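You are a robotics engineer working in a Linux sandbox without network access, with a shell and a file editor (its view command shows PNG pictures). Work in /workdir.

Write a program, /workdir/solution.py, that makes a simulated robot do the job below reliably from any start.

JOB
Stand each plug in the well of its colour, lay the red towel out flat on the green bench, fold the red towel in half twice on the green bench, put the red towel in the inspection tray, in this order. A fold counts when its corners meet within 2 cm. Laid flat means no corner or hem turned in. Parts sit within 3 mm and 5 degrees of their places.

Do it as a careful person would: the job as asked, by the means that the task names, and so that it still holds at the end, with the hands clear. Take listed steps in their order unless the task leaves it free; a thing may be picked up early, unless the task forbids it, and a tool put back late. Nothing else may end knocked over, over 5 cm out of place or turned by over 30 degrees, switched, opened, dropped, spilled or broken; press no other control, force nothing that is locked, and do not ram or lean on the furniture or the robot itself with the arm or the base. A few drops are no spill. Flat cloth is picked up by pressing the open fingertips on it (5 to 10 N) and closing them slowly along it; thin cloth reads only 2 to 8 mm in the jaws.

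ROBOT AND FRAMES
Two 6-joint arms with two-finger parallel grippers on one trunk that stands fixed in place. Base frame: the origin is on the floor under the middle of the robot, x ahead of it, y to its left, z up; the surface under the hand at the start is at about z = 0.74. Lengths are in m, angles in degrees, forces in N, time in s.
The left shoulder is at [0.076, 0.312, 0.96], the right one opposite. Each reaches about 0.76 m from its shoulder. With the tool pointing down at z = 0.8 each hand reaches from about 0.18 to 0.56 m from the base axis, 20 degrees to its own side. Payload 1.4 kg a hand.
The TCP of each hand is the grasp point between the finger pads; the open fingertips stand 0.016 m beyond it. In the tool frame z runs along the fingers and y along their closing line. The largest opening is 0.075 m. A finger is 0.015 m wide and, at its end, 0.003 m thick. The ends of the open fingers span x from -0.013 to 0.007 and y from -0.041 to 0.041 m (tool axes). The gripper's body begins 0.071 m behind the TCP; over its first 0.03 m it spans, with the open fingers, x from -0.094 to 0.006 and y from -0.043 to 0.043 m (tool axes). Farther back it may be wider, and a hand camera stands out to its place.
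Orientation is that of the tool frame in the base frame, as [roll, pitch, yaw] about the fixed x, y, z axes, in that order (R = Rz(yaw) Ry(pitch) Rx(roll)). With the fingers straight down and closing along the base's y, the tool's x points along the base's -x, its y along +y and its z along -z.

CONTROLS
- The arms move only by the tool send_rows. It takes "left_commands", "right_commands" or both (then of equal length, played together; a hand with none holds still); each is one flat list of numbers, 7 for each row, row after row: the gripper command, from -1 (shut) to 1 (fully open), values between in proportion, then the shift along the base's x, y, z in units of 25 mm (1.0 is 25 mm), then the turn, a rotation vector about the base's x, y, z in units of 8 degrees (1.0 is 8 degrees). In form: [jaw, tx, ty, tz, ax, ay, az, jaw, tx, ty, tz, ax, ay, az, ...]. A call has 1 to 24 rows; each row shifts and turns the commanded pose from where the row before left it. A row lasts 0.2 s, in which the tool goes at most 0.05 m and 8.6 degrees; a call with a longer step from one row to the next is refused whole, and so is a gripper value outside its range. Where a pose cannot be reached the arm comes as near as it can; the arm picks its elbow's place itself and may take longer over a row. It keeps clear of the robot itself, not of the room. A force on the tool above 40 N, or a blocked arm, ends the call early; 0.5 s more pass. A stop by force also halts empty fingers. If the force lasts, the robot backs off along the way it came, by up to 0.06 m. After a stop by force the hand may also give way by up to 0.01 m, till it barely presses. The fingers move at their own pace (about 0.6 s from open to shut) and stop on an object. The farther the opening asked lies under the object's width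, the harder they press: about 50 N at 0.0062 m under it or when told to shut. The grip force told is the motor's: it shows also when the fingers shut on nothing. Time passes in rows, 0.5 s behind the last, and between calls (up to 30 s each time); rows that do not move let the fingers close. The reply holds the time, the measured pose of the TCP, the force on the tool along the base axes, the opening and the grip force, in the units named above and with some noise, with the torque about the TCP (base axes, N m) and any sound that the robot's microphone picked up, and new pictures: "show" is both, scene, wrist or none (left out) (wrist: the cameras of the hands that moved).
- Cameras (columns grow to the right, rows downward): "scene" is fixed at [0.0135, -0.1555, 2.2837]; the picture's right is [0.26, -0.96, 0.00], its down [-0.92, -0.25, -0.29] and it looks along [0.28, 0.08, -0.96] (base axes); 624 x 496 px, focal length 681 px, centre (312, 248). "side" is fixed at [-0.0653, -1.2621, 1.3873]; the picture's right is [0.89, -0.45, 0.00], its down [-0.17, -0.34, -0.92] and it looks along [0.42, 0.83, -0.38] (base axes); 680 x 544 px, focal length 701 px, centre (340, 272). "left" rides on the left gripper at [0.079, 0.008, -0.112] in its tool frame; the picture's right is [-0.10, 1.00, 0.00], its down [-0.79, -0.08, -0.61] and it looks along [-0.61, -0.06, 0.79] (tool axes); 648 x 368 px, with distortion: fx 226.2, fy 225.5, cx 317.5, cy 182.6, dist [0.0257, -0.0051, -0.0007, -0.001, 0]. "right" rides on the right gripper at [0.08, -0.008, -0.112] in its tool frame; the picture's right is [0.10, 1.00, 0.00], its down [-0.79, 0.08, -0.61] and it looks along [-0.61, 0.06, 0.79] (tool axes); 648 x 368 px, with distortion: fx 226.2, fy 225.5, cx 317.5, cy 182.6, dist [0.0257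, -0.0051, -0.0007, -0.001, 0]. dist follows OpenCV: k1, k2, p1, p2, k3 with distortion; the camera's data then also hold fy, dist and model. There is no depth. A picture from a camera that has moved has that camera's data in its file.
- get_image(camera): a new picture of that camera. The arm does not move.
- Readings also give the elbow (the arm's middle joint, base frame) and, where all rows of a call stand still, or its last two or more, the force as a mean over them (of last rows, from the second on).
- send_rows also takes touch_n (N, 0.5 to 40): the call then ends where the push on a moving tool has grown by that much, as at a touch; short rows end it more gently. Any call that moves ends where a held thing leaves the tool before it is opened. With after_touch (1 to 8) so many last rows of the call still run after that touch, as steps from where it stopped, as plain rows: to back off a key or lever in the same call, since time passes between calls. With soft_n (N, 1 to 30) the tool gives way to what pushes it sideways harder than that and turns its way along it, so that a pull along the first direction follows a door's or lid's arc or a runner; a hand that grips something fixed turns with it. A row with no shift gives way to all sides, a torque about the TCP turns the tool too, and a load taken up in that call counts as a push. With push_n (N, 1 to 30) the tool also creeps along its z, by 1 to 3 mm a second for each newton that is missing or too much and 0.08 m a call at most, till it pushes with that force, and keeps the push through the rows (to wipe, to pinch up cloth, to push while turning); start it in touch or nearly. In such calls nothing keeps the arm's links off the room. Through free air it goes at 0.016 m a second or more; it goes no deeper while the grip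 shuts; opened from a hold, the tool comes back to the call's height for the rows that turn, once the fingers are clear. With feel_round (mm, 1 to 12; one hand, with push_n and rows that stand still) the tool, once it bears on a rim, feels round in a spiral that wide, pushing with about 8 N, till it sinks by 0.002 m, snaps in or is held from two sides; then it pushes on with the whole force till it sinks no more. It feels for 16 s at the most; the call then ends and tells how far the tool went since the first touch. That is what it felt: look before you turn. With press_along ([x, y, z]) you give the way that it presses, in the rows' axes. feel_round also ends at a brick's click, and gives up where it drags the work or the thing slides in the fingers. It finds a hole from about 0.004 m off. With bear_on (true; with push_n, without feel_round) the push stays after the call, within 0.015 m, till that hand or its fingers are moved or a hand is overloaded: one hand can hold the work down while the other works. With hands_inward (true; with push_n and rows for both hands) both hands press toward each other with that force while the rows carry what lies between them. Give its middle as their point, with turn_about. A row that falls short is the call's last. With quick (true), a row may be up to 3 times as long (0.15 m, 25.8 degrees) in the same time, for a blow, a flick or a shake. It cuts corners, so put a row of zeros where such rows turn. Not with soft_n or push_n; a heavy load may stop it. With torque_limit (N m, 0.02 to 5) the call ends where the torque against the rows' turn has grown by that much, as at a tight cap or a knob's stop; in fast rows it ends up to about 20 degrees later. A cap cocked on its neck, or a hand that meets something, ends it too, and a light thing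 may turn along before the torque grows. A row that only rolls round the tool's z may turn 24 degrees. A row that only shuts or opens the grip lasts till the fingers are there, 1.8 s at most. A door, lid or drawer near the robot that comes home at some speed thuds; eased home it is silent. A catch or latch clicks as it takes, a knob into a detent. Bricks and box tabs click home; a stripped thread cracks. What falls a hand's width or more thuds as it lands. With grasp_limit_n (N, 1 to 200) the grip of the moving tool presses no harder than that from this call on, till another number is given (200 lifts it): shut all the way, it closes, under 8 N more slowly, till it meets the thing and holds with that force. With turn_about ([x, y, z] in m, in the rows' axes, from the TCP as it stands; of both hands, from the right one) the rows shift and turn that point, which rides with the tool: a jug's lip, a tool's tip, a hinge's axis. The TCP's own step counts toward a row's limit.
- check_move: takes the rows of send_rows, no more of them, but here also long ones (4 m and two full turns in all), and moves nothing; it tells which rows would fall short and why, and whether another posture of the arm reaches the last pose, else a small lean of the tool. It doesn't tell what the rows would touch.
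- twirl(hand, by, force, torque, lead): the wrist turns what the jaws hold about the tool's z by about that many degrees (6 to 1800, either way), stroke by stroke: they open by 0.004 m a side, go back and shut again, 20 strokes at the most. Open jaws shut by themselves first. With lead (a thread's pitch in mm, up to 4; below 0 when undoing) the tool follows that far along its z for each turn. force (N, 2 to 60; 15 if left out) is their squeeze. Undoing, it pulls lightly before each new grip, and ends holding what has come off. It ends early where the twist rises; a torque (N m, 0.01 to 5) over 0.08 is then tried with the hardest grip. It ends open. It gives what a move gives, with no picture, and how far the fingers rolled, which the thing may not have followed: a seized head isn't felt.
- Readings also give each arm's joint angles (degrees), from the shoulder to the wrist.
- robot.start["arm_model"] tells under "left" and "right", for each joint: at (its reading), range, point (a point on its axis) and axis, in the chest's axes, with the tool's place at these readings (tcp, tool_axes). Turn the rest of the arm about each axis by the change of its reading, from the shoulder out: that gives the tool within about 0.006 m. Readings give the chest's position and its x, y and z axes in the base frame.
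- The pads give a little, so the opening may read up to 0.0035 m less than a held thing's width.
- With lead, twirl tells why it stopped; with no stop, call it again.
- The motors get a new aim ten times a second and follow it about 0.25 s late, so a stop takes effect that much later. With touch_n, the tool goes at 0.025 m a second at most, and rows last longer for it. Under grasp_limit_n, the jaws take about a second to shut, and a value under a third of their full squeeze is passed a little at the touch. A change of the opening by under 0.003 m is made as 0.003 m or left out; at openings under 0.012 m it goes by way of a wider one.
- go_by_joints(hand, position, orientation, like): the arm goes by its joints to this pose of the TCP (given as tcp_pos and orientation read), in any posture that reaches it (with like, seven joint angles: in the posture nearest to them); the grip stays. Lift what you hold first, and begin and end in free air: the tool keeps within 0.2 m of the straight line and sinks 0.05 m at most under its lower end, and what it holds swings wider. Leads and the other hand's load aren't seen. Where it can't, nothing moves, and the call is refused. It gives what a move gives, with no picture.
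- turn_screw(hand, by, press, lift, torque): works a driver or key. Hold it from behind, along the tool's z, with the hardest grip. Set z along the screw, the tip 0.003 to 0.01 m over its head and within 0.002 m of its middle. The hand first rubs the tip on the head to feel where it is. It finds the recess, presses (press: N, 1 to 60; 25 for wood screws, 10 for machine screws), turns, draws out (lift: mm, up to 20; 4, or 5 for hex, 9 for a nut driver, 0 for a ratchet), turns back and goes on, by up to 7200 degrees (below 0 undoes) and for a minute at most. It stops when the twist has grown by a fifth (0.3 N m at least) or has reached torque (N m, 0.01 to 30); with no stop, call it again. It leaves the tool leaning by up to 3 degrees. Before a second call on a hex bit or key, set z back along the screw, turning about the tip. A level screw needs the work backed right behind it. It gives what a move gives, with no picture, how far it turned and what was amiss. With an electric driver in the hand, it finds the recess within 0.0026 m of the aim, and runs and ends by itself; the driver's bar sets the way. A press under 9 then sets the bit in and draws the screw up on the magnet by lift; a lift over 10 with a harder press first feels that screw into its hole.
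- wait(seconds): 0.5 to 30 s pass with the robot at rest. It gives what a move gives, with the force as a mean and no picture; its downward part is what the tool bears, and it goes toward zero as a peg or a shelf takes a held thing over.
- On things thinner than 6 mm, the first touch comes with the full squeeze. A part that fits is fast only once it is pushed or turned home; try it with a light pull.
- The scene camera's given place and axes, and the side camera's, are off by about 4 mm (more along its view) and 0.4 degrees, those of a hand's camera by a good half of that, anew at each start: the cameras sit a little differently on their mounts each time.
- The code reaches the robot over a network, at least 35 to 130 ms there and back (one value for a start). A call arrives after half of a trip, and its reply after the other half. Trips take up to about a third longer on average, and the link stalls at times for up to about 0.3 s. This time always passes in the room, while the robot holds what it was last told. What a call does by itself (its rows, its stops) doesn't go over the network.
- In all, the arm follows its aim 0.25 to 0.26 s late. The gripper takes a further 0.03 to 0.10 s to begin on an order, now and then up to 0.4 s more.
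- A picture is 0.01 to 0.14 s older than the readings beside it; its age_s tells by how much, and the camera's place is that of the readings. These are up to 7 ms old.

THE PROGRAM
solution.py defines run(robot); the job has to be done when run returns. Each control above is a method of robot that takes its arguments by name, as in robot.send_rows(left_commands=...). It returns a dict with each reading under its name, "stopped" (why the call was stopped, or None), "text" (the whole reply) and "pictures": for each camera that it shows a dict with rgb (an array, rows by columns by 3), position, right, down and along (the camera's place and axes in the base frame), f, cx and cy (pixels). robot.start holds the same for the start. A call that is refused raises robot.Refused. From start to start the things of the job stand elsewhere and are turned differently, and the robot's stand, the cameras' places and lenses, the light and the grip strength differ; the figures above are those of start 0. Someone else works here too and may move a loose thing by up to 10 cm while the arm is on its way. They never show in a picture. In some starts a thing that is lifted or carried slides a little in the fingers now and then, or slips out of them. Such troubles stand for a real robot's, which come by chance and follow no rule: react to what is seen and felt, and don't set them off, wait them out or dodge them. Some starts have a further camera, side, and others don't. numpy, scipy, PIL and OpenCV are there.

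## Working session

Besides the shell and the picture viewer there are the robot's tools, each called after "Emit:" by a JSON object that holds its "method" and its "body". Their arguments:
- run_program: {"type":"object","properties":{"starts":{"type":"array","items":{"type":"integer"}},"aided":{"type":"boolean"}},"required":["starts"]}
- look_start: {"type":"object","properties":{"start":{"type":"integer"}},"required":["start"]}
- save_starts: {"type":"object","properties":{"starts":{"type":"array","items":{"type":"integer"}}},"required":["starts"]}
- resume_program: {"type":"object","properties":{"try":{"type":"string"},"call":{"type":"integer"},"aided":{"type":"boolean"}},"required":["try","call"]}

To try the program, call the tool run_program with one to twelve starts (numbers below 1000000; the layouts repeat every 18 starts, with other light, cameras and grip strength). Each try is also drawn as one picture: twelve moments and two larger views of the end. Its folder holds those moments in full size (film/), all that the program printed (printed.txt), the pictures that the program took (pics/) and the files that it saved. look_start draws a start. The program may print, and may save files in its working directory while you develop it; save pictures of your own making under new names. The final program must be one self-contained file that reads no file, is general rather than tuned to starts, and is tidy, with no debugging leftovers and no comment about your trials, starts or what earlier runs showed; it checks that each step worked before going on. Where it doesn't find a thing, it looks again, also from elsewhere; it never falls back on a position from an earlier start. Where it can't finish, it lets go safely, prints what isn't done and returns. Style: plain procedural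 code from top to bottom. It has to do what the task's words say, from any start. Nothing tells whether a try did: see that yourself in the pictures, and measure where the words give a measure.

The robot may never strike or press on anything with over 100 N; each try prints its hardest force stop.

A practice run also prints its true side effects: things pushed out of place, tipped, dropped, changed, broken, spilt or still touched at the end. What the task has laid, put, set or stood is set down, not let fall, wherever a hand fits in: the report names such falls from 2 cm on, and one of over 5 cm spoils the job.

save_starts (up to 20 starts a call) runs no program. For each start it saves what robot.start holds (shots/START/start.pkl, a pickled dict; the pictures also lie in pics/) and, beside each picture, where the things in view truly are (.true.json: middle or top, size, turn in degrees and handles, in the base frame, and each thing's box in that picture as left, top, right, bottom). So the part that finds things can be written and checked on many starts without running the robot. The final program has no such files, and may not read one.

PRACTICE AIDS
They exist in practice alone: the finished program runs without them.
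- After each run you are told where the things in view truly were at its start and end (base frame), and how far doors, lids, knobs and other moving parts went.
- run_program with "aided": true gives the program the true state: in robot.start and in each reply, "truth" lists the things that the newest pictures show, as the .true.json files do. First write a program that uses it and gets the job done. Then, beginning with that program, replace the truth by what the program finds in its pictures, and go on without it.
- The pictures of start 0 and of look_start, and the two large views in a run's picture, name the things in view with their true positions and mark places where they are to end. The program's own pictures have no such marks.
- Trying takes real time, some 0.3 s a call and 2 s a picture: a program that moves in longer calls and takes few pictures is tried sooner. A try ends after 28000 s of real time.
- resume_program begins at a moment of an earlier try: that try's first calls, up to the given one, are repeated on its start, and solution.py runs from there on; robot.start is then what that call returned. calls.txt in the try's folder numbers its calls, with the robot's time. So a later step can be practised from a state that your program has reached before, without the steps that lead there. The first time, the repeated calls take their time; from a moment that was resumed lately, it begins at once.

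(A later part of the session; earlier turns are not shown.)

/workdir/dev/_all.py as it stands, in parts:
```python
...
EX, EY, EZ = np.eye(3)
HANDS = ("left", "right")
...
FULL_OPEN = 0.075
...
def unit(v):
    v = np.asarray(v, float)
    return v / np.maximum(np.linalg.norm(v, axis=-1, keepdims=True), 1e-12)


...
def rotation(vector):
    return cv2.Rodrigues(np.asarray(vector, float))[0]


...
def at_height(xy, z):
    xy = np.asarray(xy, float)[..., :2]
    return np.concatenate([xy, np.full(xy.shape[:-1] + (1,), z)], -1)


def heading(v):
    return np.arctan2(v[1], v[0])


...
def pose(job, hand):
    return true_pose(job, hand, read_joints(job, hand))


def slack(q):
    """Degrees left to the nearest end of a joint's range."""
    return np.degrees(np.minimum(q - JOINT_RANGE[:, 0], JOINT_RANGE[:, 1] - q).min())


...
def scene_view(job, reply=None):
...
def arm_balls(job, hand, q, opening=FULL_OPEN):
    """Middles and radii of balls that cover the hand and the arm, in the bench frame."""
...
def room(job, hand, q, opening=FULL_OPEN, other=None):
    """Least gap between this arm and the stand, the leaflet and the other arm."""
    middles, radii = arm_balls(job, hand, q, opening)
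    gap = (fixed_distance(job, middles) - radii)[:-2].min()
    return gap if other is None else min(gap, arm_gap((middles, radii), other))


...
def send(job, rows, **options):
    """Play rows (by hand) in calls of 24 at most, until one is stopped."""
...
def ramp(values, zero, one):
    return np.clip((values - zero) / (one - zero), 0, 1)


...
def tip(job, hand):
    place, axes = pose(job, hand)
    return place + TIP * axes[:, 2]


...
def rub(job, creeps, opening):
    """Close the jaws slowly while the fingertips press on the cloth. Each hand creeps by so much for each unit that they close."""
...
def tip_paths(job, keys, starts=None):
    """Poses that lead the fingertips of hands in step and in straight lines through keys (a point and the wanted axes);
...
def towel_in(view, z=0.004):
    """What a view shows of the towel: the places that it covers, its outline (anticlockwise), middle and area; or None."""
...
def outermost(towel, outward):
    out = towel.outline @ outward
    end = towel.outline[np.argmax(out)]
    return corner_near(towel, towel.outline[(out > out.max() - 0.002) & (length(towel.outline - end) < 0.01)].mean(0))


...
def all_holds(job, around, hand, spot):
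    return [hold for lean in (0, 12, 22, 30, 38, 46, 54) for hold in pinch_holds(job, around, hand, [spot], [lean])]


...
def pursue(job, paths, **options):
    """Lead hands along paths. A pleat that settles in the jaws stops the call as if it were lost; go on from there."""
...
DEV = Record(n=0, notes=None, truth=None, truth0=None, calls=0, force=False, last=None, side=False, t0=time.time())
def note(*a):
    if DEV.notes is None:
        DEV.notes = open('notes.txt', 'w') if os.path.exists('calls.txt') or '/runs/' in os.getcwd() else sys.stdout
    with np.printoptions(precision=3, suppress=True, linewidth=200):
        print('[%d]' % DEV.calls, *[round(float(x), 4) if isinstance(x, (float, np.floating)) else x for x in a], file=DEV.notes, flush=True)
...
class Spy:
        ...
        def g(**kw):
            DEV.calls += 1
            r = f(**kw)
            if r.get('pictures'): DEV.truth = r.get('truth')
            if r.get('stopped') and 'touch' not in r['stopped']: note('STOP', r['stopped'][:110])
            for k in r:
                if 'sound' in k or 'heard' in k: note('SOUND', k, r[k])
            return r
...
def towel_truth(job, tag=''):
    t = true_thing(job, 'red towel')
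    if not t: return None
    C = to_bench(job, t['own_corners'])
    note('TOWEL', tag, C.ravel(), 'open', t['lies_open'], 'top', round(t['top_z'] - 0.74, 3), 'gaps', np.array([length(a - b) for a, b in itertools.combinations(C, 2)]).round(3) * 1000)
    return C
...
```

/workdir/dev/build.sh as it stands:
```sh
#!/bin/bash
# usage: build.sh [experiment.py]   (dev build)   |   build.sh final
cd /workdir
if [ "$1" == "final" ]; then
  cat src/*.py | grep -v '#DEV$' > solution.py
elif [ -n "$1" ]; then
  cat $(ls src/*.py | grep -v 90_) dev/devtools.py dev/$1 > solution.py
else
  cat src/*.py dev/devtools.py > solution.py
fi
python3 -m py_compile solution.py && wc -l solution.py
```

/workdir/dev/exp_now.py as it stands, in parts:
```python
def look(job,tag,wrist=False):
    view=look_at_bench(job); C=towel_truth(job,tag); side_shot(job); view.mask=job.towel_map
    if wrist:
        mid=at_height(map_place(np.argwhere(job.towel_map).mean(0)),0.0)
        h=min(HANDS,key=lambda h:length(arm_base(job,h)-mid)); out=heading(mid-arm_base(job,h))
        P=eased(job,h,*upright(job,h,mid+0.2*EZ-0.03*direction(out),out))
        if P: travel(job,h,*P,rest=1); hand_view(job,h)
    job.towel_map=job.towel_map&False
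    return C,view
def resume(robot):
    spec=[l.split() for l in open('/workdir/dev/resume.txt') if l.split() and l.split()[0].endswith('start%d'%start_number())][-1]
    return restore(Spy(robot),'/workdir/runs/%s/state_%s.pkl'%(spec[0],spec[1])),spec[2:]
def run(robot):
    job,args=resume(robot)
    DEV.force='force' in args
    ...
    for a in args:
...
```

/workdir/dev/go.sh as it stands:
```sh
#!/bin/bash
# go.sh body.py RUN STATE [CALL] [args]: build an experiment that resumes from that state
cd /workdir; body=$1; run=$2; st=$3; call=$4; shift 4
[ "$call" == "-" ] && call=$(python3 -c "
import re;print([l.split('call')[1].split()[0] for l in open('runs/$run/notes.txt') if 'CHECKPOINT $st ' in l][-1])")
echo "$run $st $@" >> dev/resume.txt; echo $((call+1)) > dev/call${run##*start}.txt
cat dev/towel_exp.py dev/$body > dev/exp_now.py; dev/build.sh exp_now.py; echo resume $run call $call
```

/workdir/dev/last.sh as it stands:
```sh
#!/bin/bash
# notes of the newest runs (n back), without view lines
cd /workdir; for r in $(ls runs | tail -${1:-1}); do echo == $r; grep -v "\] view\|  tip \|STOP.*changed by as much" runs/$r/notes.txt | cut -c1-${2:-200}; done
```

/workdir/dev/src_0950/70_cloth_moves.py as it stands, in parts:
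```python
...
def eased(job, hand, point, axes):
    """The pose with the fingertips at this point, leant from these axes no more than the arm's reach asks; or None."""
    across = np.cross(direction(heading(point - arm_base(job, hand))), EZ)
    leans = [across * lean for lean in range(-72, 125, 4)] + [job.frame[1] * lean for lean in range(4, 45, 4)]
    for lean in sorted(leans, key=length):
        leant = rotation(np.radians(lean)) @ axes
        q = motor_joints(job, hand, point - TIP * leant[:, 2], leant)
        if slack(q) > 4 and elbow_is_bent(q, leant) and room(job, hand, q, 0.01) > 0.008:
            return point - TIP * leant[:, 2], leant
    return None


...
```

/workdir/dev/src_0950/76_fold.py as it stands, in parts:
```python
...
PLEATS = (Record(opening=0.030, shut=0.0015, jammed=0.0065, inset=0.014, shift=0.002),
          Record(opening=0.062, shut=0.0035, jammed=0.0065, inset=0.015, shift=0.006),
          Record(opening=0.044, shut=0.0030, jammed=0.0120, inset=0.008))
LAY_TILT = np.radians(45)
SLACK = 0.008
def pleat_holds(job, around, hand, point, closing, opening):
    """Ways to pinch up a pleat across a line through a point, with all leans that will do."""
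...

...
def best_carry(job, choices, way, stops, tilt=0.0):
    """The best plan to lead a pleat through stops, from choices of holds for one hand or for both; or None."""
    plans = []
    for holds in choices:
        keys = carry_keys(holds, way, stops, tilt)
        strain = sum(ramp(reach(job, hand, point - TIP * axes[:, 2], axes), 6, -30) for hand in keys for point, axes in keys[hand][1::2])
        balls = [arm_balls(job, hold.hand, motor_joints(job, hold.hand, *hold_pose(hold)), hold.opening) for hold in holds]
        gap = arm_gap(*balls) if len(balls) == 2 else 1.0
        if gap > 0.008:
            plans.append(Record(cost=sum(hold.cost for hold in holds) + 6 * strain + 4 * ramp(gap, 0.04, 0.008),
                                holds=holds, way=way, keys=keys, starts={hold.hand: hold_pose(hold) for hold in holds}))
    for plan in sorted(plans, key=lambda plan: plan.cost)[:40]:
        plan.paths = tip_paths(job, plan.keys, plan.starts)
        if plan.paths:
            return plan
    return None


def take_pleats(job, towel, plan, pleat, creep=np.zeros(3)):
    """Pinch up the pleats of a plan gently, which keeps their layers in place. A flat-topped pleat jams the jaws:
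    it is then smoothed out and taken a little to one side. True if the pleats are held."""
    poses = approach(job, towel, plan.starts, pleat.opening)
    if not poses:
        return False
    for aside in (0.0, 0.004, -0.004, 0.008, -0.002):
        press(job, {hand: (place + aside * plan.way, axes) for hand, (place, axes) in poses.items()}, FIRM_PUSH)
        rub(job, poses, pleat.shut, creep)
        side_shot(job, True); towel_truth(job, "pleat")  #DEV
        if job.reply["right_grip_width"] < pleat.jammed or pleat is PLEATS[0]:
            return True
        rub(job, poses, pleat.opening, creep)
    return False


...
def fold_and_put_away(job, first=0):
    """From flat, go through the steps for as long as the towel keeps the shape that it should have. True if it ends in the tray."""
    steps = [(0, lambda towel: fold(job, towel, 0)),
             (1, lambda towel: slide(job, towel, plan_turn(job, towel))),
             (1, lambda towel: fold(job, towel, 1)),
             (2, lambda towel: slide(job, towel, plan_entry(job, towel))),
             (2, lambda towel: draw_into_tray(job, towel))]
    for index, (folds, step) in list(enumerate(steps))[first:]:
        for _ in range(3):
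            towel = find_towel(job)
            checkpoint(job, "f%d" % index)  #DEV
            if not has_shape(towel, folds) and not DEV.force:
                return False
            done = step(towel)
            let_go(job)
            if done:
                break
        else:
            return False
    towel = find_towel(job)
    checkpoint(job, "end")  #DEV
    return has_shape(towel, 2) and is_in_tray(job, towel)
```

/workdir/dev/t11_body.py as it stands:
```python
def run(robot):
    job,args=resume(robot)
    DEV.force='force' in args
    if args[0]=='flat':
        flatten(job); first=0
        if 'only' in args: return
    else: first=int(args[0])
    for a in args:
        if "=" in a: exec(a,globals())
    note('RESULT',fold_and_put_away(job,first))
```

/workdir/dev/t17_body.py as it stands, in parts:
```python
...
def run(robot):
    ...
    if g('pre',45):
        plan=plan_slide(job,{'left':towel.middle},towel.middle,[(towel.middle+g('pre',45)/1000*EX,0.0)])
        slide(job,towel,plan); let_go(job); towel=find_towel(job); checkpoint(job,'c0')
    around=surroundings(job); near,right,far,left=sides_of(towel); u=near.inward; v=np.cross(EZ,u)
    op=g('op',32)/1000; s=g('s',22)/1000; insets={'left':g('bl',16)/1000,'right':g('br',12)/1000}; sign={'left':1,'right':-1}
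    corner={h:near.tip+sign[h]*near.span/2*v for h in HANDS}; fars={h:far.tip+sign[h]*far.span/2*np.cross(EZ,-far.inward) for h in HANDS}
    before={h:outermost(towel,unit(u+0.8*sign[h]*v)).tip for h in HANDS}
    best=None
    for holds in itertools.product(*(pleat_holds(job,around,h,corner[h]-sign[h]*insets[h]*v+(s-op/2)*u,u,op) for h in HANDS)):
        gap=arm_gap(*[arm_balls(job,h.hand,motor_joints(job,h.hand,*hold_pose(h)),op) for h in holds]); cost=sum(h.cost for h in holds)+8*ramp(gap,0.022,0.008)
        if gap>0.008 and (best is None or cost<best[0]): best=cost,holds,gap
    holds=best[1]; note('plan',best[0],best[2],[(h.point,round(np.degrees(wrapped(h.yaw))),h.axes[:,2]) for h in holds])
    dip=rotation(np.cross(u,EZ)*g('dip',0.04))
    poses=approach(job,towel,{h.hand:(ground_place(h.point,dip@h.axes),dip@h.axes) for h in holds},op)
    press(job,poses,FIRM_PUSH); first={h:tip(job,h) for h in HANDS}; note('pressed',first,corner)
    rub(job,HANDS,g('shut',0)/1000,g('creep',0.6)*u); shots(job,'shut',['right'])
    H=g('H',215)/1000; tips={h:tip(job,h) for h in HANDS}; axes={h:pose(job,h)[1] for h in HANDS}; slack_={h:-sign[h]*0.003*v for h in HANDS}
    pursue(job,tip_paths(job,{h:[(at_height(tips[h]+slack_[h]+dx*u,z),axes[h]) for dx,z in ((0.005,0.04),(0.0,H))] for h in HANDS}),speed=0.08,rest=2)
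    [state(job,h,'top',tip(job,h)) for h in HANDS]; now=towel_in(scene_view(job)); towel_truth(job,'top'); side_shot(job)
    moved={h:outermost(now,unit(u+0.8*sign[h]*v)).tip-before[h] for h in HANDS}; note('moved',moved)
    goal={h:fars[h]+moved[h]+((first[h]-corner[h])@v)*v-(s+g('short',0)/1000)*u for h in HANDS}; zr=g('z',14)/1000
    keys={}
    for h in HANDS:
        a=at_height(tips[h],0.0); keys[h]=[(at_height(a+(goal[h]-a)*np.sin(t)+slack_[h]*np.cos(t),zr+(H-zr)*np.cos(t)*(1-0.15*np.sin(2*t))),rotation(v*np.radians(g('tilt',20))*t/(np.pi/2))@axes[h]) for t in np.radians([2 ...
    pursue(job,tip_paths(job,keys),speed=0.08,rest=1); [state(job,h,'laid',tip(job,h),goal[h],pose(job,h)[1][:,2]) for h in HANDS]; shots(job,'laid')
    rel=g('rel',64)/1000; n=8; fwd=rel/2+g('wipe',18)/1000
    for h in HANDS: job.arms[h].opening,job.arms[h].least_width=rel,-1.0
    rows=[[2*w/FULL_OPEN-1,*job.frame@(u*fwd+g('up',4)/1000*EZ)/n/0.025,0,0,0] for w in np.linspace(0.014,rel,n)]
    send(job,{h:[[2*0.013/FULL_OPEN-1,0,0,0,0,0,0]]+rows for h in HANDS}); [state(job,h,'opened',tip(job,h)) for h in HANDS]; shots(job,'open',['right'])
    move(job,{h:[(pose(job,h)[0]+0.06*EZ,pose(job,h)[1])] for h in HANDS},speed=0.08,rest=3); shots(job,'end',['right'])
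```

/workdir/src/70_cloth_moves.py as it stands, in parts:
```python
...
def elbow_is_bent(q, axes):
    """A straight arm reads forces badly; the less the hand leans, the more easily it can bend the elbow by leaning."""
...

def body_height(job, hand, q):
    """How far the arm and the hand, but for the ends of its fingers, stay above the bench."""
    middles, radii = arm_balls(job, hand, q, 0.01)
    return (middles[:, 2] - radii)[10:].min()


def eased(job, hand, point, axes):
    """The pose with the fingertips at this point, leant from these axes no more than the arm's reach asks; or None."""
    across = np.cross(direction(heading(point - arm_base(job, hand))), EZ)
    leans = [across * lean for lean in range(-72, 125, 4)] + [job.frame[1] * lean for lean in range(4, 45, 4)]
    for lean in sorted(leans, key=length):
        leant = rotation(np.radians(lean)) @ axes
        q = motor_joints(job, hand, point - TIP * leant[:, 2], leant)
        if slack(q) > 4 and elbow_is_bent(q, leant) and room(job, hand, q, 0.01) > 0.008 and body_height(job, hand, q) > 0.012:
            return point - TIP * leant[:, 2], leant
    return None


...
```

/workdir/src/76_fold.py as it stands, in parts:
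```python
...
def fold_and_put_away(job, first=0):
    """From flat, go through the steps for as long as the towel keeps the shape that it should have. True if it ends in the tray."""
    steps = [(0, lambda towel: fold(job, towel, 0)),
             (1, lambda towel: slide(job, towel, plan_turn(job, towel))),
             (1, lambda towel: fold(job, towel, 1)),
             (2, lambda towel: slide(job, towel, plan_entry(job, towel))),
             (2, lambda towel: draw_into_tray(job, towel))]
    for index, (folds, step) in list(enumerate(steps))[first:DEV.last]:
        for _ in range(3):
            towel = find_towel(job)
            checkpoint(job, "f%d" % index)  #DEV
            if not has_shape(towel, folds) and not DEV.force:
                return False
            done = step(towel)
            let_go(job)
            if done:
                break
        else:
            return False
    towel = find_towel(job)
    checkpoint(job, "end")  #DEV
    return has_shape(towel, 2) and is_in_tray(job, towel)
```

```bash
cd /workdir; dev/last.sh 1 210; python3 dev/tw.py 1 side,right 6 270 2
```

```text
== 061_start5
[422] TOWEL look [ 0.004  0.093  0.006  0.005  0.101  0.001 -0.35   0.109  0.001 -0.347  0.102  0.001] open 0.5 top 0.015 gaps [  9. 354. 351. 355. 352.   8.]
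[423] CHECKPOINT f2 call 423 clock 692.8
[423] SHAPE 1 0.493 [172.047 172.156 354.057 355.76 ] 7.9167
[423] FOLD 1 (np.float64(7.113463283327742), [(array([-0.163,  0.256,  0.   ]), -92, 38), (array([-0.168,  0.11 ,  0.   ]), -2, 12)])
[426]   wrong 0.0
[429]   wrong 0.0
[436] pinched left [-0.159  0.252  0.018] F [0.8, 0.4, 10.2] w 0.0015 35.1  [-0.159  0.241  0.006]
[436] pinched right [-0.163  0.132  0.017] F [1.0, -0.2, 8.8] w 0.0026 35.2  [-0.159  0.133  0.002]
[437] TOWEL pleat [-0.005  0.094  0.006 -0.004  0.102  0.001 -0.326  0.1    0.001 -0.323  0.094  0.001] open 0.44 top 0.025 gaps [  9. 321. 318. 322. 319.   7.]
[439]   carried left [-0.056  0.252  0.203] F [1.4, 1.0, 1.3] w 0.0015 35.2  [-0.049  0.243  0.193] -29.456
[439]   carried right [-0.052  0.13   0.208] F [-0.3, -1.0, -0.3] w 0.0026 34.8  [-0.042  0.13   0.196] -37.0874
[440] TOWEL carried [-0.02   0.066  0.109 -0.03   0.08   0.086 -0.087  0.115  0.016 -0.079  0.085  0.05 ] open 0.12 top 0.223 gaps [ 29. 125.  86.  97.  61.  46.]
[442]   carried left [-0.289  0.242  0.022] F [0.0, 1.2, -1.7] w 0.0014 35.5  [-0.281  0.233  0.012] -27.5131
[442]   carried right [-0.277  0.132  0.029] F [-1.9, -1.6, 1.5] w 0.0026 34.9  [-0.273  0.132  0.014] -15.1593
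[443] TOWEL carried [-0.163  0.065  0.005 -0.167  0.092  0.001 -0.128  0.098  0.002 -0.177  0.083  0.004] open 0.24 top 0.039 gaps [28. 48. 23. 39. 14. 51.]
[451] TOWEL look [-0.162  0.065  0.006 -0.167  0.092  0.001 -0.128  0.098  0.003 -0.177  0.082  0.003] open 0.25 top 0.041 gaps [28. 47. 23. 40. 14. 52.]
[452] CHECKPOINT end call 452 clock 742.7
[452] SHAPE 2 0.226 [142.285 152.159 185.138 194.917] 18.5309
[452] RESULT False
5
```

View /workdir/dev/a.png

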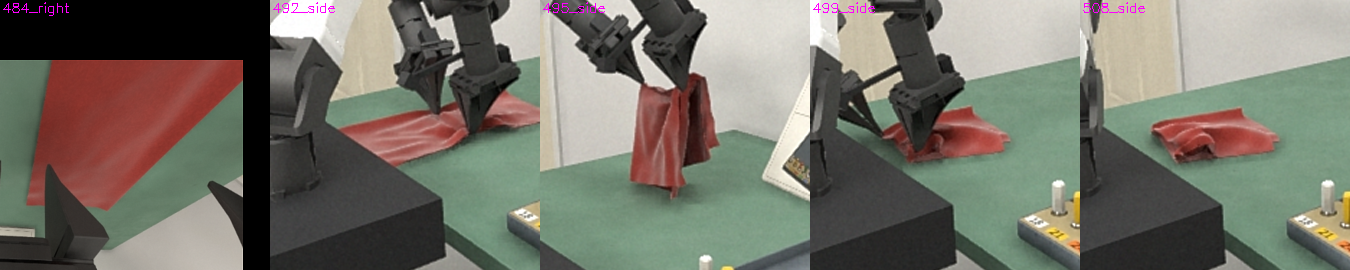

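```bash
cd /workdir; python3 - <<'E'
p='dev/t17_body.py'; s=open(p).read()
s=s.replace("pleat_holds(job,around,h,corner[h]-sign[h]*insets[h]*v+(s-op/2)*u,u,op)","all_holds(job,around,h,Record(point=corner[h]-sign[h]*insets[h]*v+(s-op/2)*u,closing=heading(u),opening=op,cost=0.0,dip=g('dip',0.04)))")
s=s.replace("for h in holds},op)","for h in holds},dict.fromkeys(HANDS,op))").replace("rub(job,HANDS,g('shut',0)/1000,g('creep',0.6)*u)","rub(job,dict.fromkeys(HANDS,g('creep',0.6)*u),g('shut',0)/1000)")
a=s.index("    H=g('H'"); b=s.index("    pursue(job,tip_paths(job,keys)")
s=s[:a]+'''    H=g('H',125)/1000; tips={h:tip(job,h) for h in HANDS}; axes={h:pose(job,h)[1] for h in HANDS}; zr=g('z',12)/1000; back=g('back',40)/1000
    starts={h:at_height(tips[h]-back*EX,0.0) for h in HANDS}
    pursue(job,tip_paths(job,{h:[(at_height(tips[h],0.02),axes[h]),(starts[h]+0.03*EZ,axes[h])] for h in HANDS}),speed=0.06,rest=2)
    now=towel_in(scene_view(job)); towel_truth(job,'top')
    moved={h:outermost(now,unit(u+0.8*sign[h]*v)).tip-before[h] for h in HANDS}; note('moved',moved)
    goal={h:fars[h]+moved[h]+((first[h]-corner[h])@v-g('out',10)/1000)*v-g('short',4)/1000*u for h in HANDS}
    keys={h:[(at_height(starts[h]+(goal[h]-starts[h])*(1-np.cos(t))/2,zr+H*np.sin(t)),rotation(v*np.radians(g('tilt',10))*t/np.pi)@axes[h]) for t in np.radians([25,50,70,90,110,130,155,180])] for h in HANDS}
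'''+s[b:]
s=s.replace("rel=g('rel',64)/1000; n=8; fwd=rel/2+g('wipe',18)/1000","rel=g('rel',50)/1000; n=6; fwd=rel/2+g('wipe',0)/1000").replace("send(job,{h:[[2*0.013/FULL_OPEN-1,0,0,0,0,0,0]]+rows for h in HANDS})","send(job,{h:[[2*0.013/FULL_OPEN-1,0,0,0,0,0,0]]+rows+[[rows[-1][0],0,0,0,0,0,0]]*2 for h in HANDS})")
open(p,'w').write(s)
E
dev/go.sh t17_body.py 039_start5 f2 420
```

```text
2479 solution.py
resume 039_start5 call 420
```

Emit:
{"method": "resume_program", "body": {"try": "039_start5", "call": 420, "aided": true}}

```text
start 5: the program ran to its end; ended at 751 s after 43 calls; force stops 0; side effects: none; picture: runs/062_start5/film.png
truly, at the start (base frame, m): white setting plug middle [0.359, 0.187, 0.768], turned -33.0 degrees; yellow setting plug middle [0.316, 0.2, 0.768], turned -112.0 degrees; orange setting plug middle [0.542, 0.149, 0.768], turned 27.0 degrees; green setting plug middle [0.463, 0.13, 0.768], turned -95.0 degrees; blue setting plug middle [0.477, 0.247, 0.768], turned -91.0 degrees; black setting plug middle [0.356, 0.131, 0.768], turned -125.0 degrees; red towel middle [0.462, -0.087, 0.76], its own corners [[0.484, -0.096, 0.741], [0.523, -0.2, 0.755], [0.392, -0.033, 0.741], [0.467, 0.024, 0.741]], 21% lying open; green bench top [0.598, -0.18, 0.74], turned -90.0 degrees; inspection tray top [0.497, -0.47, 0.744], turned -90.0 degrees; inspection tray middle [0.458, -0.47, 0.752], turned -90.0 degrees
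truly, at the end (base frame, m): white setting plug middle [0.344, -0.368, 0.776], turned -136.0 degrees; yellow setting plug middle [0.344, -0.408, 0.776], turned -105.0 degrees; orange setting plug middle [0.344, -0.448, 0.776], turned -92.0 degrees; green setting plug middle [0.344, -0.488, 0.776], turned 58.0 degrees; blue setting plug middle [0.344, -0.528, 0.776], turned 134.0 degrees; black setting plug middle [0.344, -0.568, 0.776], turned -46.0 degrees; red towel middle [0.517, 0.002, 0.746], its own corners [[0.591, -0.089, 0.741], [0.592, -0.082, 0.741], [0.447, 0.048, 0.755], [0.603, -0.095, 0.749]], 27% lying open; green bench top [0.598, -0.18, 0.74], turned -90.0 degrees; inspection tray top [0.497, -0.47, 0.744], turned -90.0 degrees; inspection leaflet middle [0.795, -0.274, 0.873], turned -98.0 degrees; inspection tray middle [0.458, -0.47, 0.752], turned -90.0 degrees
```

```bash
cd /workdir; dev/last.sh 1 210 | tail -14; python3 dev/tw.py 1 side,right 5 300 5
```

```text
[441]   wrong 0.0
[449] pressed {'left': array([-0.301,  0.265,  0.006]), 'right': array([-0.313,  0.139,  0.004])} {'left': array([-0.307,  0.289,  0.   ]), 'right': array([-0.327,  0.119,  0.   ])}
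[450] pinched left [-0.287  0.268  0.02 ] F [-1.0, 1.2, 12.4] w 0.0022 35.1  [-0.287  0.259  0.006]
[450] pinched right [-0.296  0.136  0.018] F [-2.1, -2.2, 9.7] w 0.0019 34.8  [-0.294  0.145  0.004]
[451] TOWEL shut [ 0.021  0.082  0.007  0.022  0.09   0.001 -0.298  0.139  0.    -0.298  0.132  0.   ] open 0.47 top 0.02 gaps [ 10. 324. 323. 324. 323.   7.]
[454] TOWEL top [-0.008  0.088  0.007 -0.006  0.096  0.001 -0.356  0.124  0.001 -0.34   0.124  0.02 ] open 0.49 top 0.04 gaps [ 10. 350. 334. 351. 336.  25.]
[454] moved {'left': array([-0.032,  0.004,  0.   ]), 'right': array([-0.03 ,  0.006,  0.   ])}
[456] laid left [-0.005  0.236  0.026] F [-4.2, -0.1, 1.3] w 0.002 35.4  [-0.003  0.226  0.014] [-0.002  0.226  0.   ] [ 0.111 -0.651 -0.751]
[456] laid right [-0.011  0.089  0.027] F [1.5, 1.4, 1.6] w 0.0019 34.5  [-0.009  0.099  0.014] [-0.009  0.099  0.   ] [ 0.112  0.611 -0.784]
[457] TOWEL laid [-0.01   0.095  0.001 -0.008  0.1    0.001 -0.15   0.229  0.015 -0.013  0.087  0.008] open 0.25 top 0.035 gaps [  5. 194.  11. 192.  16. 197.]
[458] opened left [0.021 0.235 0.028] F [-5.5, 0.7, 0.9] w 0.0502 0.1  [0.023 0.225 0.016]
[458] opened right [0.013 0.083 0.027] F [-2.4, 0.0, 0.7] w 0.05 0.0  [0.014 0.092 0.015]
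[459] TOWEL open [-0.007  0.091  0.001 -0.006  0.098  0.001 -0.151  0.229  0.015  0.005  0.085  0.01 ] open 0.27 top 0.035 gaps [  7. 200.  16. 196.  19. 212.]
[462] TOWEL end [-0.007  0.091  0.001 -0.006  0.098  0.001 -0.151  0.228  0.015  0.005  0.085  0.009] open 0.27 top 0.038 gaps [  7. 199.  16. 195.  19. 212.]
5
```

View /workdir/dev/a.png

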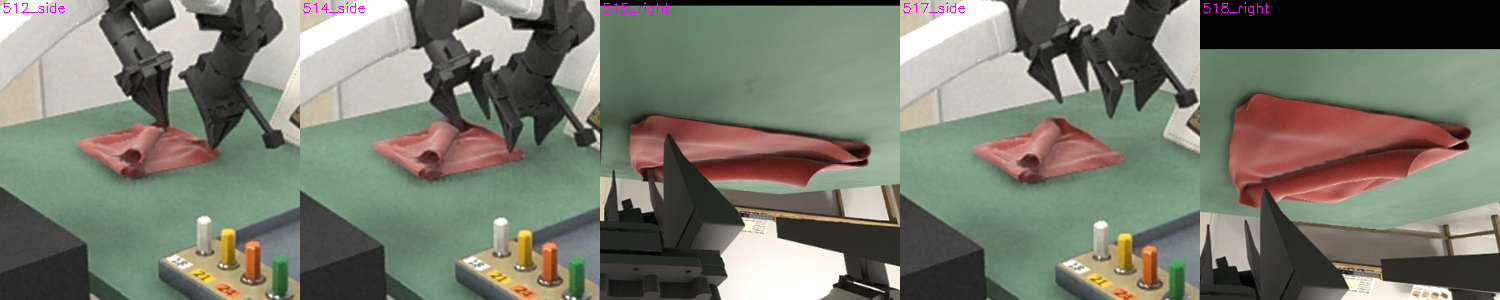

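```bash
cd /workdir; tail -22 dev/resume.txt | cut -c1-120; for r in 052 053 054 055; do echo == $r; grep -v "\] view\|  tip \|STOP\|wrong\|SHAPE\|CHECK" runs/${r}_start5/notes.txt | sed 's/F \[[^]]*\]//; s/gaps.*//; s/array//g; s/  */ /g' | cut -c1-170; done
```

```text
039_start5 f2 kind=edge op=40 inl=28 inr=32 sh=8 wipe=0
039_start5 f2 kind=edge op=40 inl=28 inr=32 sh=8 wipe=0 out=25 extra=6
039_start5 f2 kind=pleat sh=9 inl=16 inr=24
039_start5 f2 kind=pleat sh=9 inl=16 inr=24 op=60 push=10 lay=low
039_start5 f2 kind=pleat sh=9 inl=16 inr=24 op=42 push=8 lay=low go=220 wipe=15
039_start5 f2 kind=pleat sh=9 inl=16 inr=24 op=60 push=10 lay=brush
039_start5 f2 short=30
039_start5 f2 short=30 slide=18 rev=1 inl=10 inr=16
039_start5 f2 slide=34 rev=1
039_start5 f2 ang=0
039_start5 f2 kind=pleat sh=9 inl=16 inr=24 op=60 push=8 lay=low ws=36,18,10,5 wrist=1
039_start5 f2 2 force
039_start5 f2 2 force
039_start5 f2 49,5.7,4.5,8 72,5.7,4.5,8 49,9,4.5,8 72,9,4.5,8 49,2.5,4.5,8 72,2.5,4.5,8 49,0,4.5,8 72,0,4.5,8
039_start5 f2 2 force
039_start5 f2 2 force
039_start5 f2 2 force
039_start5 f2 
039_start5 f2 
039_start5 f2 2 force DEV.last=3
039_start5 f2 2 force DEV.last=3
039_start5 f2 
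== 052
[422] plan 8.8894 [(([-0.176, 0.254, 0. ]), 88, ([-0.015, -0.5 , -0.866])), (([-0.181, 0.122, 0. ]), 88, ([ 0.015, 0.5 , -0.866]))]
[436] TOWEL pressed [ 0.004 0.093 0.006 0.005 0.101 0.001 -0.35 0.109 0.001 -0.346 0.103 0.001] open 0.49 top 0.015 
[437] shut left [-0.175 0.245 0.019] w 0.0345 0.1 
[437] shut right [-0.179 0.123 0.018] w 0.0347 0.9 
[438] TOWEL w36 [-0.008 0.091 0.006 -0.007 0.099 0.001 -0.335 0.106 0.001 -0.331 0.1 0.001] open 0.46 top 0.022 
[439] shut left [-0.175 0.243 0.019] w 0.0165 2.0 
[439] shut right [-0.178 0.125 0.017] w 0.0163 1.6 
[440] TOWEL w18 [-0.017 0.089 0.006 -0.016 0.097 0.001 -0.324 0.105 0.001 -0.32 0.099 0.001] open 0.42 top 0.028 
[441] shut left [-0.174 0.242 0.019] w 0.0094 6.3 
[441] shut right [-0.176 0.125 0.018] w 0.0088 4.9 
[442] TOWEL w10 [-0.018 0.088 0.006 -0.015 0.097 0.001 -0.322 0.105 0.001 -0.317 0.1 0.001] open 0.42 top 0.028 
[445] shut left [-0.172 0.239 0.022] w 0.0058 0.3 stopped in row 2
[445] shut right [-0.174 0.128 0.019] w 0.0054 1.2 stopped in row 2
[446] TOWEL w5 [-0.018 0.089 0.006 -0.016 0.098 0.001 -0.321 0.103 0.001 -0.316 0.098 0.001] open 0.42 top 0.031 
[449] TOWEL shut [-0.018 0.089 0.006 -0.016 0.098 0.001 -0.321 0.103 0.001 -0.316 0.098 0.001] open 0.42 top 0.029 
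[453] hang left [-0.308 0.244 0.19 ] w 0.0044 1.2 
[453] hang right [-0.315 0.129 0.191] w 0.0054 1.1 
[454] TOWEL hang [-0.298 0.092 0.021 -0.308 0.107 0.013 -0.319 0.107 0.025 -0.323 0.112 0.034] open 0.08 top 0.194 
[457] TOWEL laid [-0.201 0.088 0.001 -0.215 0.105 0.001 -0.211 0.097 0.002 -0.207 0.099 0.005] open 0.23 top 0.034 
[460] TOWEL end [-0.185 0.088 0.001 -0.199 0.105 0.001 -0.195 0.097 0.002 -0.19 0.099 0.005] open 0.25 top 0.029 
== 053
[422] TOWEL look [ 0.004 0.093 0.006 0.005 0.101 0.001 -0.35 0.109 0.001 -0.347 0.102 0.001] open 0.5 top 0.015 
[423] FOLD 1 (np.float64(8.821084162271845), [(([-0.176, 0.25 , 0. ]), -92, 22), (([-0.181, 0.118, 0. ]), -92, 30)])
[436] pinched left [-0.175 0.248 0.019] w 0.0049 12.5 [ 1.313 -0.532 1.853] [ 1.692 -3.041 2.091]
[436] pinched right [-0.178 0.129 0.018] w 0.0088 34.0 [ 0.769 4.881 -0.436] [ 2.077 9.595 -1.283]
[437] risen left [-0.176 0.249 0.028] w 0.0036 5.0 stopped in row 3
[437] risen right [-0.179 0.122 0.021] w 0.0087 33.5 stopped in row 3
[438] TOWEL risen [-0.019 0.098 0.007 -0.011 0.108 0.001 -0.329 0.111 0.001 -0.309 0.103 0.001] open 0.43 top 0.032 
[440] hanging left [-0.315 0.249 0.198] w 0.0036 4.7 
[440] hanging right [-0.306 0.122 0.19 ] w 0.0087 34.2 
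[441] TOWEL hanging [-0.295 0.128 0.012 -0.265 0.197 0.001 -0.355 0.178 -0.004 -0.313 0.123 0.035] open 0.1 top 0.203 
[444] TOWEL laid [-0.245 0.13 0.001 -0.185 0.199 0.001 -0.275 0.186 0.001 -0.233 0.119 0.001] open 0.25 top 0.034 
[452] TOWEL look [-0.241 0.128 0.001 -0.182 0.198 0.001 -0.272 0.182 0.001 -0.221 0.113 0.001] open 0.28 top 0.034 
[462] slide 0.9215 {'right': np.float64(0.002118366248200332)}
[466] slid right [-0.102 0.044 0.019] w 0.0704 0.0 
[471] TOWEL look [-0.15 0.153 0.001 -0.1 0.075 0.001 -0.089 0.166 0.001 -0.169 0.138 0.001] open 0.28 top 0.035 
[481] pinched right [-0.145 -0.016 0.017] w 0.0053 0.5 [-0.394 0.896 0.655] [ 2.569 14.565 1.275]
[482] risen right [-0.145 -0.016 0.026] w 0.0053 0.3 
[483] TOWEL risen [-0.147 0.149 0.001 -0.1 0.069 0.001 -0.086 0.16 0.001 -0.166 0.134 0.001] open 0.26 top 0.045 
[484] hanging right [-0.098 -0.131 0.088] w 0.0053 0.2 
[485] TOWEL hanging [-0.189 0.004 0.001 -0.106 -0.037 0.001 -0.143 0.047 0.001 -0.196 -0.022 0.001] open 0.24 top 0.088 
[487] TOWEL laid [-0.198 -0.13 0.001 -0.103 -0.158 0.001 -0.152 -0.079 0.001 -0.2 -0.15 0.021] open 0.27 top 0.04 
[493] TOWEL look [-0.198 -0.13 0.001 -0.103 -0.158 0.001 -0.152 -0.079 0.001 -0.2 -0.15 0.021] open 0.27 top 0.04 
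[494] RESULT False
== 054
[422] TOWEL look [ 0.004 0.093 0.006 0.005 0.101 0.001 -0.35 0.109 0.001 -0.347 0.102 0.001] open 0.5 top 0.015 
[423] FOLD 1 (np.float64(8.821084162271845), [(([-0.176, 0.25 , 0. ]), -92, 22), (([-0.181, 0.118, 0. ]), -92, 30)])
[438] pinched left [-0.177 0.25 0.019] w 0.0145 2.7 [-0.975 -1.226 1.605]
[438] pinched right [-0.177 0.129 0.018] w 0.0163 2.1 [ 2.727 9.961 -1.288]
[439] eased left [-0.177 0.249 0.019] w 0.0143 2.0 [-0.79 -1.526 2.395]
[439] eased right [-0.177 0.129 0.018] w 0.0162 1.4 [ 2.441 9.774 -0.599]
[440] TOWEL eased [-0.015 0.099 0.006 -0.012 0.108 0.001 -0.328 0.112 0.001 -0.316 0.106 0.001] open 0.42 top 0.027 
[441] shut left [-0.177 0.249 0.02 ] w 0.0044 5.4 
[441] shut right [-0.178 0.129 0.018] w 0.0088 33.7 
[442] risen left [-0.177 0.25 0.03 ] w 0.0041 3.6 stopped in row 3
[442] risen right [-0.178 0.122 0.022] w 0.008 34.9 stopped in row 3
[443] TOWEL risen [-0.016 0.1 0.007 -0.01 0.11 0.001 -0.329 0.118 0.001 -0.312 0.11 0.001] open 0.43 top 0.032 
[445] hanging left [-0.316 0.25 0.198] w 0.0039 2.6 
[445] hanging right [-0.306 0.121 0.189] w 0.0082 35.6 
[446] TOWEL hanging [-0.293 0.115 0.011 -0.261 0.209 0.001 -0.344 0.181 0.001 -0.317 0.122 0.034] open 0.1 top 0.203 
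[449] TOWEL laid [-0.246 0.112 0.001 -0.21 0.22 0.001 -0.276 0.182 0.001 -0.23 0.113 0.003] open 0.26 top 0.037 
[457] TOWEL look [-0.246 0.111 0.001 -0.21 0.22 0.001 -0.276 0.181 0.001 -0.22 0.107 0.003] open 0.29 top 0.032 
[465] slide 1.11 {'right': np.float64(0.001866408289228235)}
[469] slid right [-0.063 0.046 0.02 ] w 0.07 0.1 
[474] TOWEL look [-0.213 0.018 0.001 -0.141 0.111 0.001 -0.194 0.093 0.007 -0.195 0. 0.003] open 0.3 top 0.031 
[483] pinched right [-0.038 -0.033 0.017] w 0.0151 2.6 [-3.882 6.899 0.352]
[484] eased right [-0.038 -0.033 0.018] w 0.015 2.9 [-3.787 6.997 1.039]
[485] TOWEL eased [-0.208 0.009 0.001 -0.139 0.105 0.001 -0.192 0.085 0.008 -0.187 -0.008 0.003] open 0.29 top 0.032 
[486] shut right [-0.039 -0.033 0.018] w 0.0031 0.0 
[487] risen right [-0.045 -0.033 0.028] w 0.0031 0.2 
[488] TOWEL risen [-0.215 0.017 0.001 -0.139 0.107 0.001 -0.194 0.093 0.009 -0.195 -0.001 0.003] open 0.29 top 0.03 
[489] hanging right [-0.106 -0.134 0.085] w 0.0031 0.3 
[490] TOWEL hanging [-0.212 0.002 0.001 -0.097 0.033 0.001 -0.15 0.051 0.008 -0.207 -0.025 0.003] open 0.28 top 0.074 
[492] TOWEL laid [-0.21 -0.19 0.005 -0.109 -0.164 0.001 -0.148 -0.155 0.041 -0.206 -0.223 0.007] open 0.3 top 0.045 
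[498] TOWEL look [-0.211 -0.19 0.005 -0.109 -0.164 0.001 -0.148 -0.156 0.041 -0.206 -0.223 0.006] open 0.3 top 0.045 
[499] RESULT False
== 055
[423] start far T-B [-1. -8.] near T-B [ 3. -7.] B ends 5.0 -350.0
[436] pressed far T-B [-1. -8.] near T-B [ 3. -6.] B ends 5.0 -349.0
[436] PINCH 49,5.7,4.5,8 phase [np.float64(-4.9), np.float64(-5.5)]
[437] w [(0.0044, 2.3), (0.0094, 33.1)]
[438] shut far T-B [-2. -8.] near T-B [ 4. -6.] B ends -10.0 -325.0
[442] open far T-B [-1. -8.] near T-B [ 5. -6.] B ends 10.0 -340.0
[449] PINCH 72,5.7,4.5,8 phase [np.float64(-5.7), np.float64(-5.4)]
[450] w [(0.0066, 16.0), (0.0048, 6.0)]
[451] shut far T-B [ -6. -10.] near T-B [ 5. -5.] B ends -16.0 -302.0
[455] open far T-B [ -5. -10.] near T-B [ 3. -5.] B ends 10.0 -328.0
[461] PINCH 49,9,4.5,8 phase [np.float64(-6.7), np.float64(-9.5)]
[462] w [(0.0053, 4.4), (0.0105, 33.0)]
[463] shut far T-B [-10. -12.] near T-B [ 6. -5.] B ends 2.0 -307.0
[467] open far T-B [-10. -12.] near T-B [ 6. -5.] B ends 19.0 -321.0
[473] PINCH 72,9,4.5,8 phase [np.float64(-8.7), np.float64(-9.8)]
[474] w [(0.0054, 1.1), (0.0083, 36.3)]
[475] shut far T-B [-11. -13.] near T-B [ 5. -3.] B ends -4.0 -288.0
[479] open far T-B [ -9. -13.] near T-B [ 5. -5.] B ends 19.0 -318.0
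[486] PINCH 49,2.5,4.5,8 phase [np.float64(-0.7), np.float64(-0.9)]
[487] w [(0.0053, 8.9), (0.0053, 0.8)]
[488] shut far T-B [-12. -15.] near T-B [ 9. -3.] B ends 11.0 -295.0
[492] open far T-B [-12. -14.] near T-B [ 8. -3.] B ends 26.0 -314.0
[500] PINCH 72,2.5,4.5,8 phase [np.float64(-1.9), np.float64(-2.7)]
[501] w [(0.0048, 9.5), (0.0049, 9.6)]
[502] shut far T-B [-12. -15.] near T-B [15. -2.] B ends 2.0 -279.0
[506] open far T-B [-12. -15.] near T-B [15. -4.] B ends 24.0 -317.0
[513] PINCH 49,0,4.5,8 phase [np.float64(0.7), np.float64(1.7)]
[514] w [(0.0056, 6.2), (0.0048, 1.2)]
[515] shut far T-B [-12. -13.] near T-B [16. -5.] B ends 15.0 -300.0
[519] open far T-B [-13. -13.] near T-B [16. -4.] B ends 31.0 -317.0
[526] PINCH 72,0,4.5,8 phase [np.float64(1.6), np.float64(-0.5)]
[527] w [(0.0054, 5.7), (0.0071, 33.3)]
[528] shut far T-B [-10. -8.] near T-B [18. -4.] B ends 7.0 -283.0
[532] open far T-B [-8. -9.] near T-B [18. -4.] B ends 28.0 -309.0
```

```bash
cd /workdir; cp -r src dev/src_sweep; cp dev/src_0950/7[056]_*.py src/; python3 - <<'E'
p='src/70_cloth_moves.py'; s=open(p).read()
s=s.replace('''        if slack(q) > 4 and elbow_is_bent(q, leant) and room(job, hand, q, 0.01) > 0.008:
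''','''        if slack(q) > 4 and elbow_is_bent(q, leant) and room(job, hand, q, 0.01) > 0.008 and body_height(job, hand, q) > 0.012:
''')
s=s.replace('''def eased(job''','''def body_height(job, hand, q):
    """How far the arm and the hand, but for its fingers, stay above the bench."""
    middles, radii = arm_balls(job, hand, q, 0.01)
    return (middles[:, 2] - radii)[10:].min()


def eased(job''')
open(p,'w').write(s)
p='src/76_fold.py'; s=open(p).read()
s=s.replace("Record(opening=0.062, shut=0.0035, jammed=0.0065, inset=0.015, shift=0.006)","Record(opening=0.054, shut=0.0035, jammed=0.0065, inset=0.015, shift=0.001)")
s=s.replace('''if job.reply["right_grip_width"] < pleat.jammed or pleat is PLEATS[0]:''','''if pleat is not PLEATS[1] or (job.reply["right_grip_width"] < pleat.jammed and job.reply["right_grip_force"] < 18):''')
s=s.replace("list(enumerate(steps))[first:]","list(enumerate(steps))[first:DEV.last]").replace("LAY_TILT = np.radians(45)","LAY_TILT = np.radians(55)")
s=s.replace("4 * ramp(gap, 0.04, 0.008)","4 * ramp(gap, 0.025, 0.008)")
open(p,'w').write(s)
E
cd dev; python3 t41.py 5 17 6 2>&1 | cut -c1-200 | grep -v "turn\|entry"; cd ..; dev/go.sh t11_body.py 039_start5 f2 420 2 force DEV.last=3
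```

```text
5 [-0.28   0.187  0.   ] F1 (0.8, [('l', -89, [0, 54, 54, 44, 35]), ('r', 90, [0, 54, 54, 47, 39])]) [[55, 55, 44, 35], [55, 55, 47, 39]]
   F2 -90 (10.5, [('l', -90, [21, 57, 57, 46, 43]), ('r', 90, [38, 63, 63, 51, 43])]) [[49, 49, 41, 35], [40, 40, 33, 29]]
   tray (0.5, [('r', 0, [11, 11, 11, 11, 11])]) 2
17 [-0.29   0.127  0.   ] F1 (3.2, [('l', 90, [0, 54, 54, 51, 43]), ('r', -89, [0, 54, 54, 51, 43])]) [[55, 55, 51, 43], [55, 55, 51, 43]]
   F2 -75 (10.8, [('l', -74, [29, 60, 60, 60, 50]), ('r', 105, [30, 60, 60, 60, 50])]) [[45, 45, 45, 36], [45, 45, 45, 36]]
   tray (1.6, [('r', 0, [21, 21, 21, 21, 21])]) 2
6 [-0.178  0.076  0.   ] F1 (0.6, [('l', -90, [0, 54, 54, 44, 39]), ('r', 90, [0, 54, 54, 47, 39])]) [[55, 55, 44, 39], [55, 55, 47, 39]]
   F2 -90 (10.5, [('l', -90, [21, 57, 57, 46, 43]), ('r', 90, [38, 63, 63, 51, 43])]) [[49, 49, 41, 35], [40, 40, 33, 29]]
   tray (0.1, [('r', 0, [0, 0, 0, 0, 0])]) 2
2441 solution.py
resume 039_start5 call 420
```

Emit:
{"method": "resume_program", "body": {"try": "039_start5", "call": 420, "aided": true}}

```text
start 5: the program ran to its end; ended at 744 s after 33 calls; force stops 0; side effects: none; picture: runs/063_start5/film.png
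truly, at the start (base frame, m): white setting plug middle [0.359, 0.187, 0.768], turned -33.0 degrees; yellow setting plug middle [0.316, 0.2, 0.768], turned -112.0 degrees; orange setting plug middle [0.542, 0.149, 0.768], turned 27.0 degrees; green setting plug middle [0.463, 0.13, 0.768], turned -95.0 degrees; blue setting plug middle [0.477, 0.247, 0.768], turned -91.0 degrees; black setting plug middle [0.356, 0.131, 0.768], turned -125.0 degrees; red towel middle [0.462, -0.087, 0.76], its own corners [[0.484, -0.096, 0.741], [0.523, -0.2, 0.755], [0.392, -0.033, 0.741], [0.467, 0.024, 0.741]], 21% lying open; green bench top [0.598, -0.18, 0.74], turned -90.0 degrees; inspection tray top [0.497, -0.47, 0.744], turned -90.0 degrees; inspection tray middle [0.458, -0.47, 0.752], turned -90.0 degrees
truly, at the end (base frame, m): white setting plug middle [0.344, -0.368, 0.776], turned -136.0 degrees; yellow setting plug middle [0.344, -0.408, 0.776], turned -105.0 degrees; orange setting plug middle [0.344, -0.448, 0.776], turned -92.0 degrees; green setting plug middle [0.344, -0.488, 0.776], turned 58.0 degrees; blue setting plug middle [0.344, -0.528, 0.776], turned 134.0 degrees; black setting plug middle [0.344, -0.568, 0.776], turned -46.0 degrees; red towel middle [0.398, 0.019, 0.745], its own corners [[0.481, -0.071, 0.747], [0.487, -0.054, 0.746], [0.488, -0.058, 0.745], [0.48, -0.061, 0.744]], 26% lying open; green bench top [0.598, -0.18, 0.74], turned -90.0 degrees; inspection tray top [0.497, -0.47, 0.744], turned -90.0 degrees
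```

```bash
cd /workdir; dev/last.sh 1 210; python3 dev/tw.py 1 side 5 270 1
```

```text
== 063_start5
[422] TOWEL look [ 0.004  0.093  0.006  0.005  0.101  0.001 -0.35   0.109  0.001 -0.347  0.102  0.001] open 0.5 top 0.015 gaps [  9. 354. 351. 355. 352.   8.]
[423] CHECKPOINT f2 call 423 clock 692.8
[423] SHAPE 1 0.493 [172.047 172.156 354.057 355.76 ] 7.9167
[423] FOLD 1 (np.float64(15.509986082969455), [(array([-0.166,  0.255,  0.   ]), -92, 22), (array([-0.171,  0.113,  0.   ]), 88, 46)])
[426]   wrong 0.0
[429]   wrong 0.6
[434] STOP stopped in row 8 (left hand): the held thing left the tool; the commanded pose is now the measured one
[435] STOP stopped in row 2 (left hand): the held thing left the tool; the commanded pose is now the measured one
[435] pinched left [-0.164  0.252  0.021] F [1.1, 0.0, 1.4] w 0.0051 5.1 stopped in row 2 [-0.165  0.246  0.006]
[435] pinched right [-0.166  0.119  0.019] F [0.4, 0.0, 0.7] w 0.0044 9.7 stopped in row 2 [-0.166  0.131  0.008]
[436] TOWEL pleat [-0.017  0.089  0.006 -0.012  0.099  0.001 -0.321  0.103  0.001 -0.316  0.097  0.001] open 0.44 top 0.029 gaps [ 12. 304. 299. 309. 304.   8.]
[437] STOP stopped in row 1 (left hand): the held thing left the tool; the commanded pose is now the measured one
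[438] STOP stopped in row 2 (left hand): the held thing left the tool; the commanded pose is now the measured one
[440]   carried left [-0.053  0.252  0.198] F [-0.9, 0.5, 1.2] w 0.0041 7.6  [-0.041  0.246  0.19 ] -48.9062
[440]   carried right [-0.051  0.125  0.197] F [0.7, -0.4, 1.0] w 0.0041 7.3  [-0.042  0.137  0.19 ] -34.424
[441] TOWEL carried [-0.012  0.108  0.037 -0.027  0.122  0.027 -0.033  0.12   0.023 -0.035  0.114  0.029] open 0.07 top 0.2 gaps [23. 28. 25.  7. 11.  9.]
[443]   carried left [-0.288  0.253  0.025] F [1.1, 0.2, -1.5] w 0.0041 8.1  [-0.279  0.247  0.013] -36.4785
[443]   carried right [-0.283  0.13   0.025] F [0.6, 0.9, -0.4] w 0.0043 8.3  [-0.276  0.139  0.014] -26.1612
[444] TOWEL carried [-0.119  0.109  0.005 -0.113  0.125  0.005 -0.113  0.121  0.004 -0.12   0.118  0.003] open 0.25 top 0.038 gaps [17. 13.  9.  4. 10.  8.]
[452] TOWEL look [-0.117  0.109  0.007 -0.111  0.126  0.006 -0.11   0.122  0.005 -0.118  0.119  0.004] open 0.26 top 0.025 gaps [18. 15. 10.  4. 10.  9.]
[453] CHECKPOINT end call 453 clock 743.7
[453] SHAPE 2 0.249 [168.152 174.553 177.849 185.017] 11.444
[453] RESULT False
5
```

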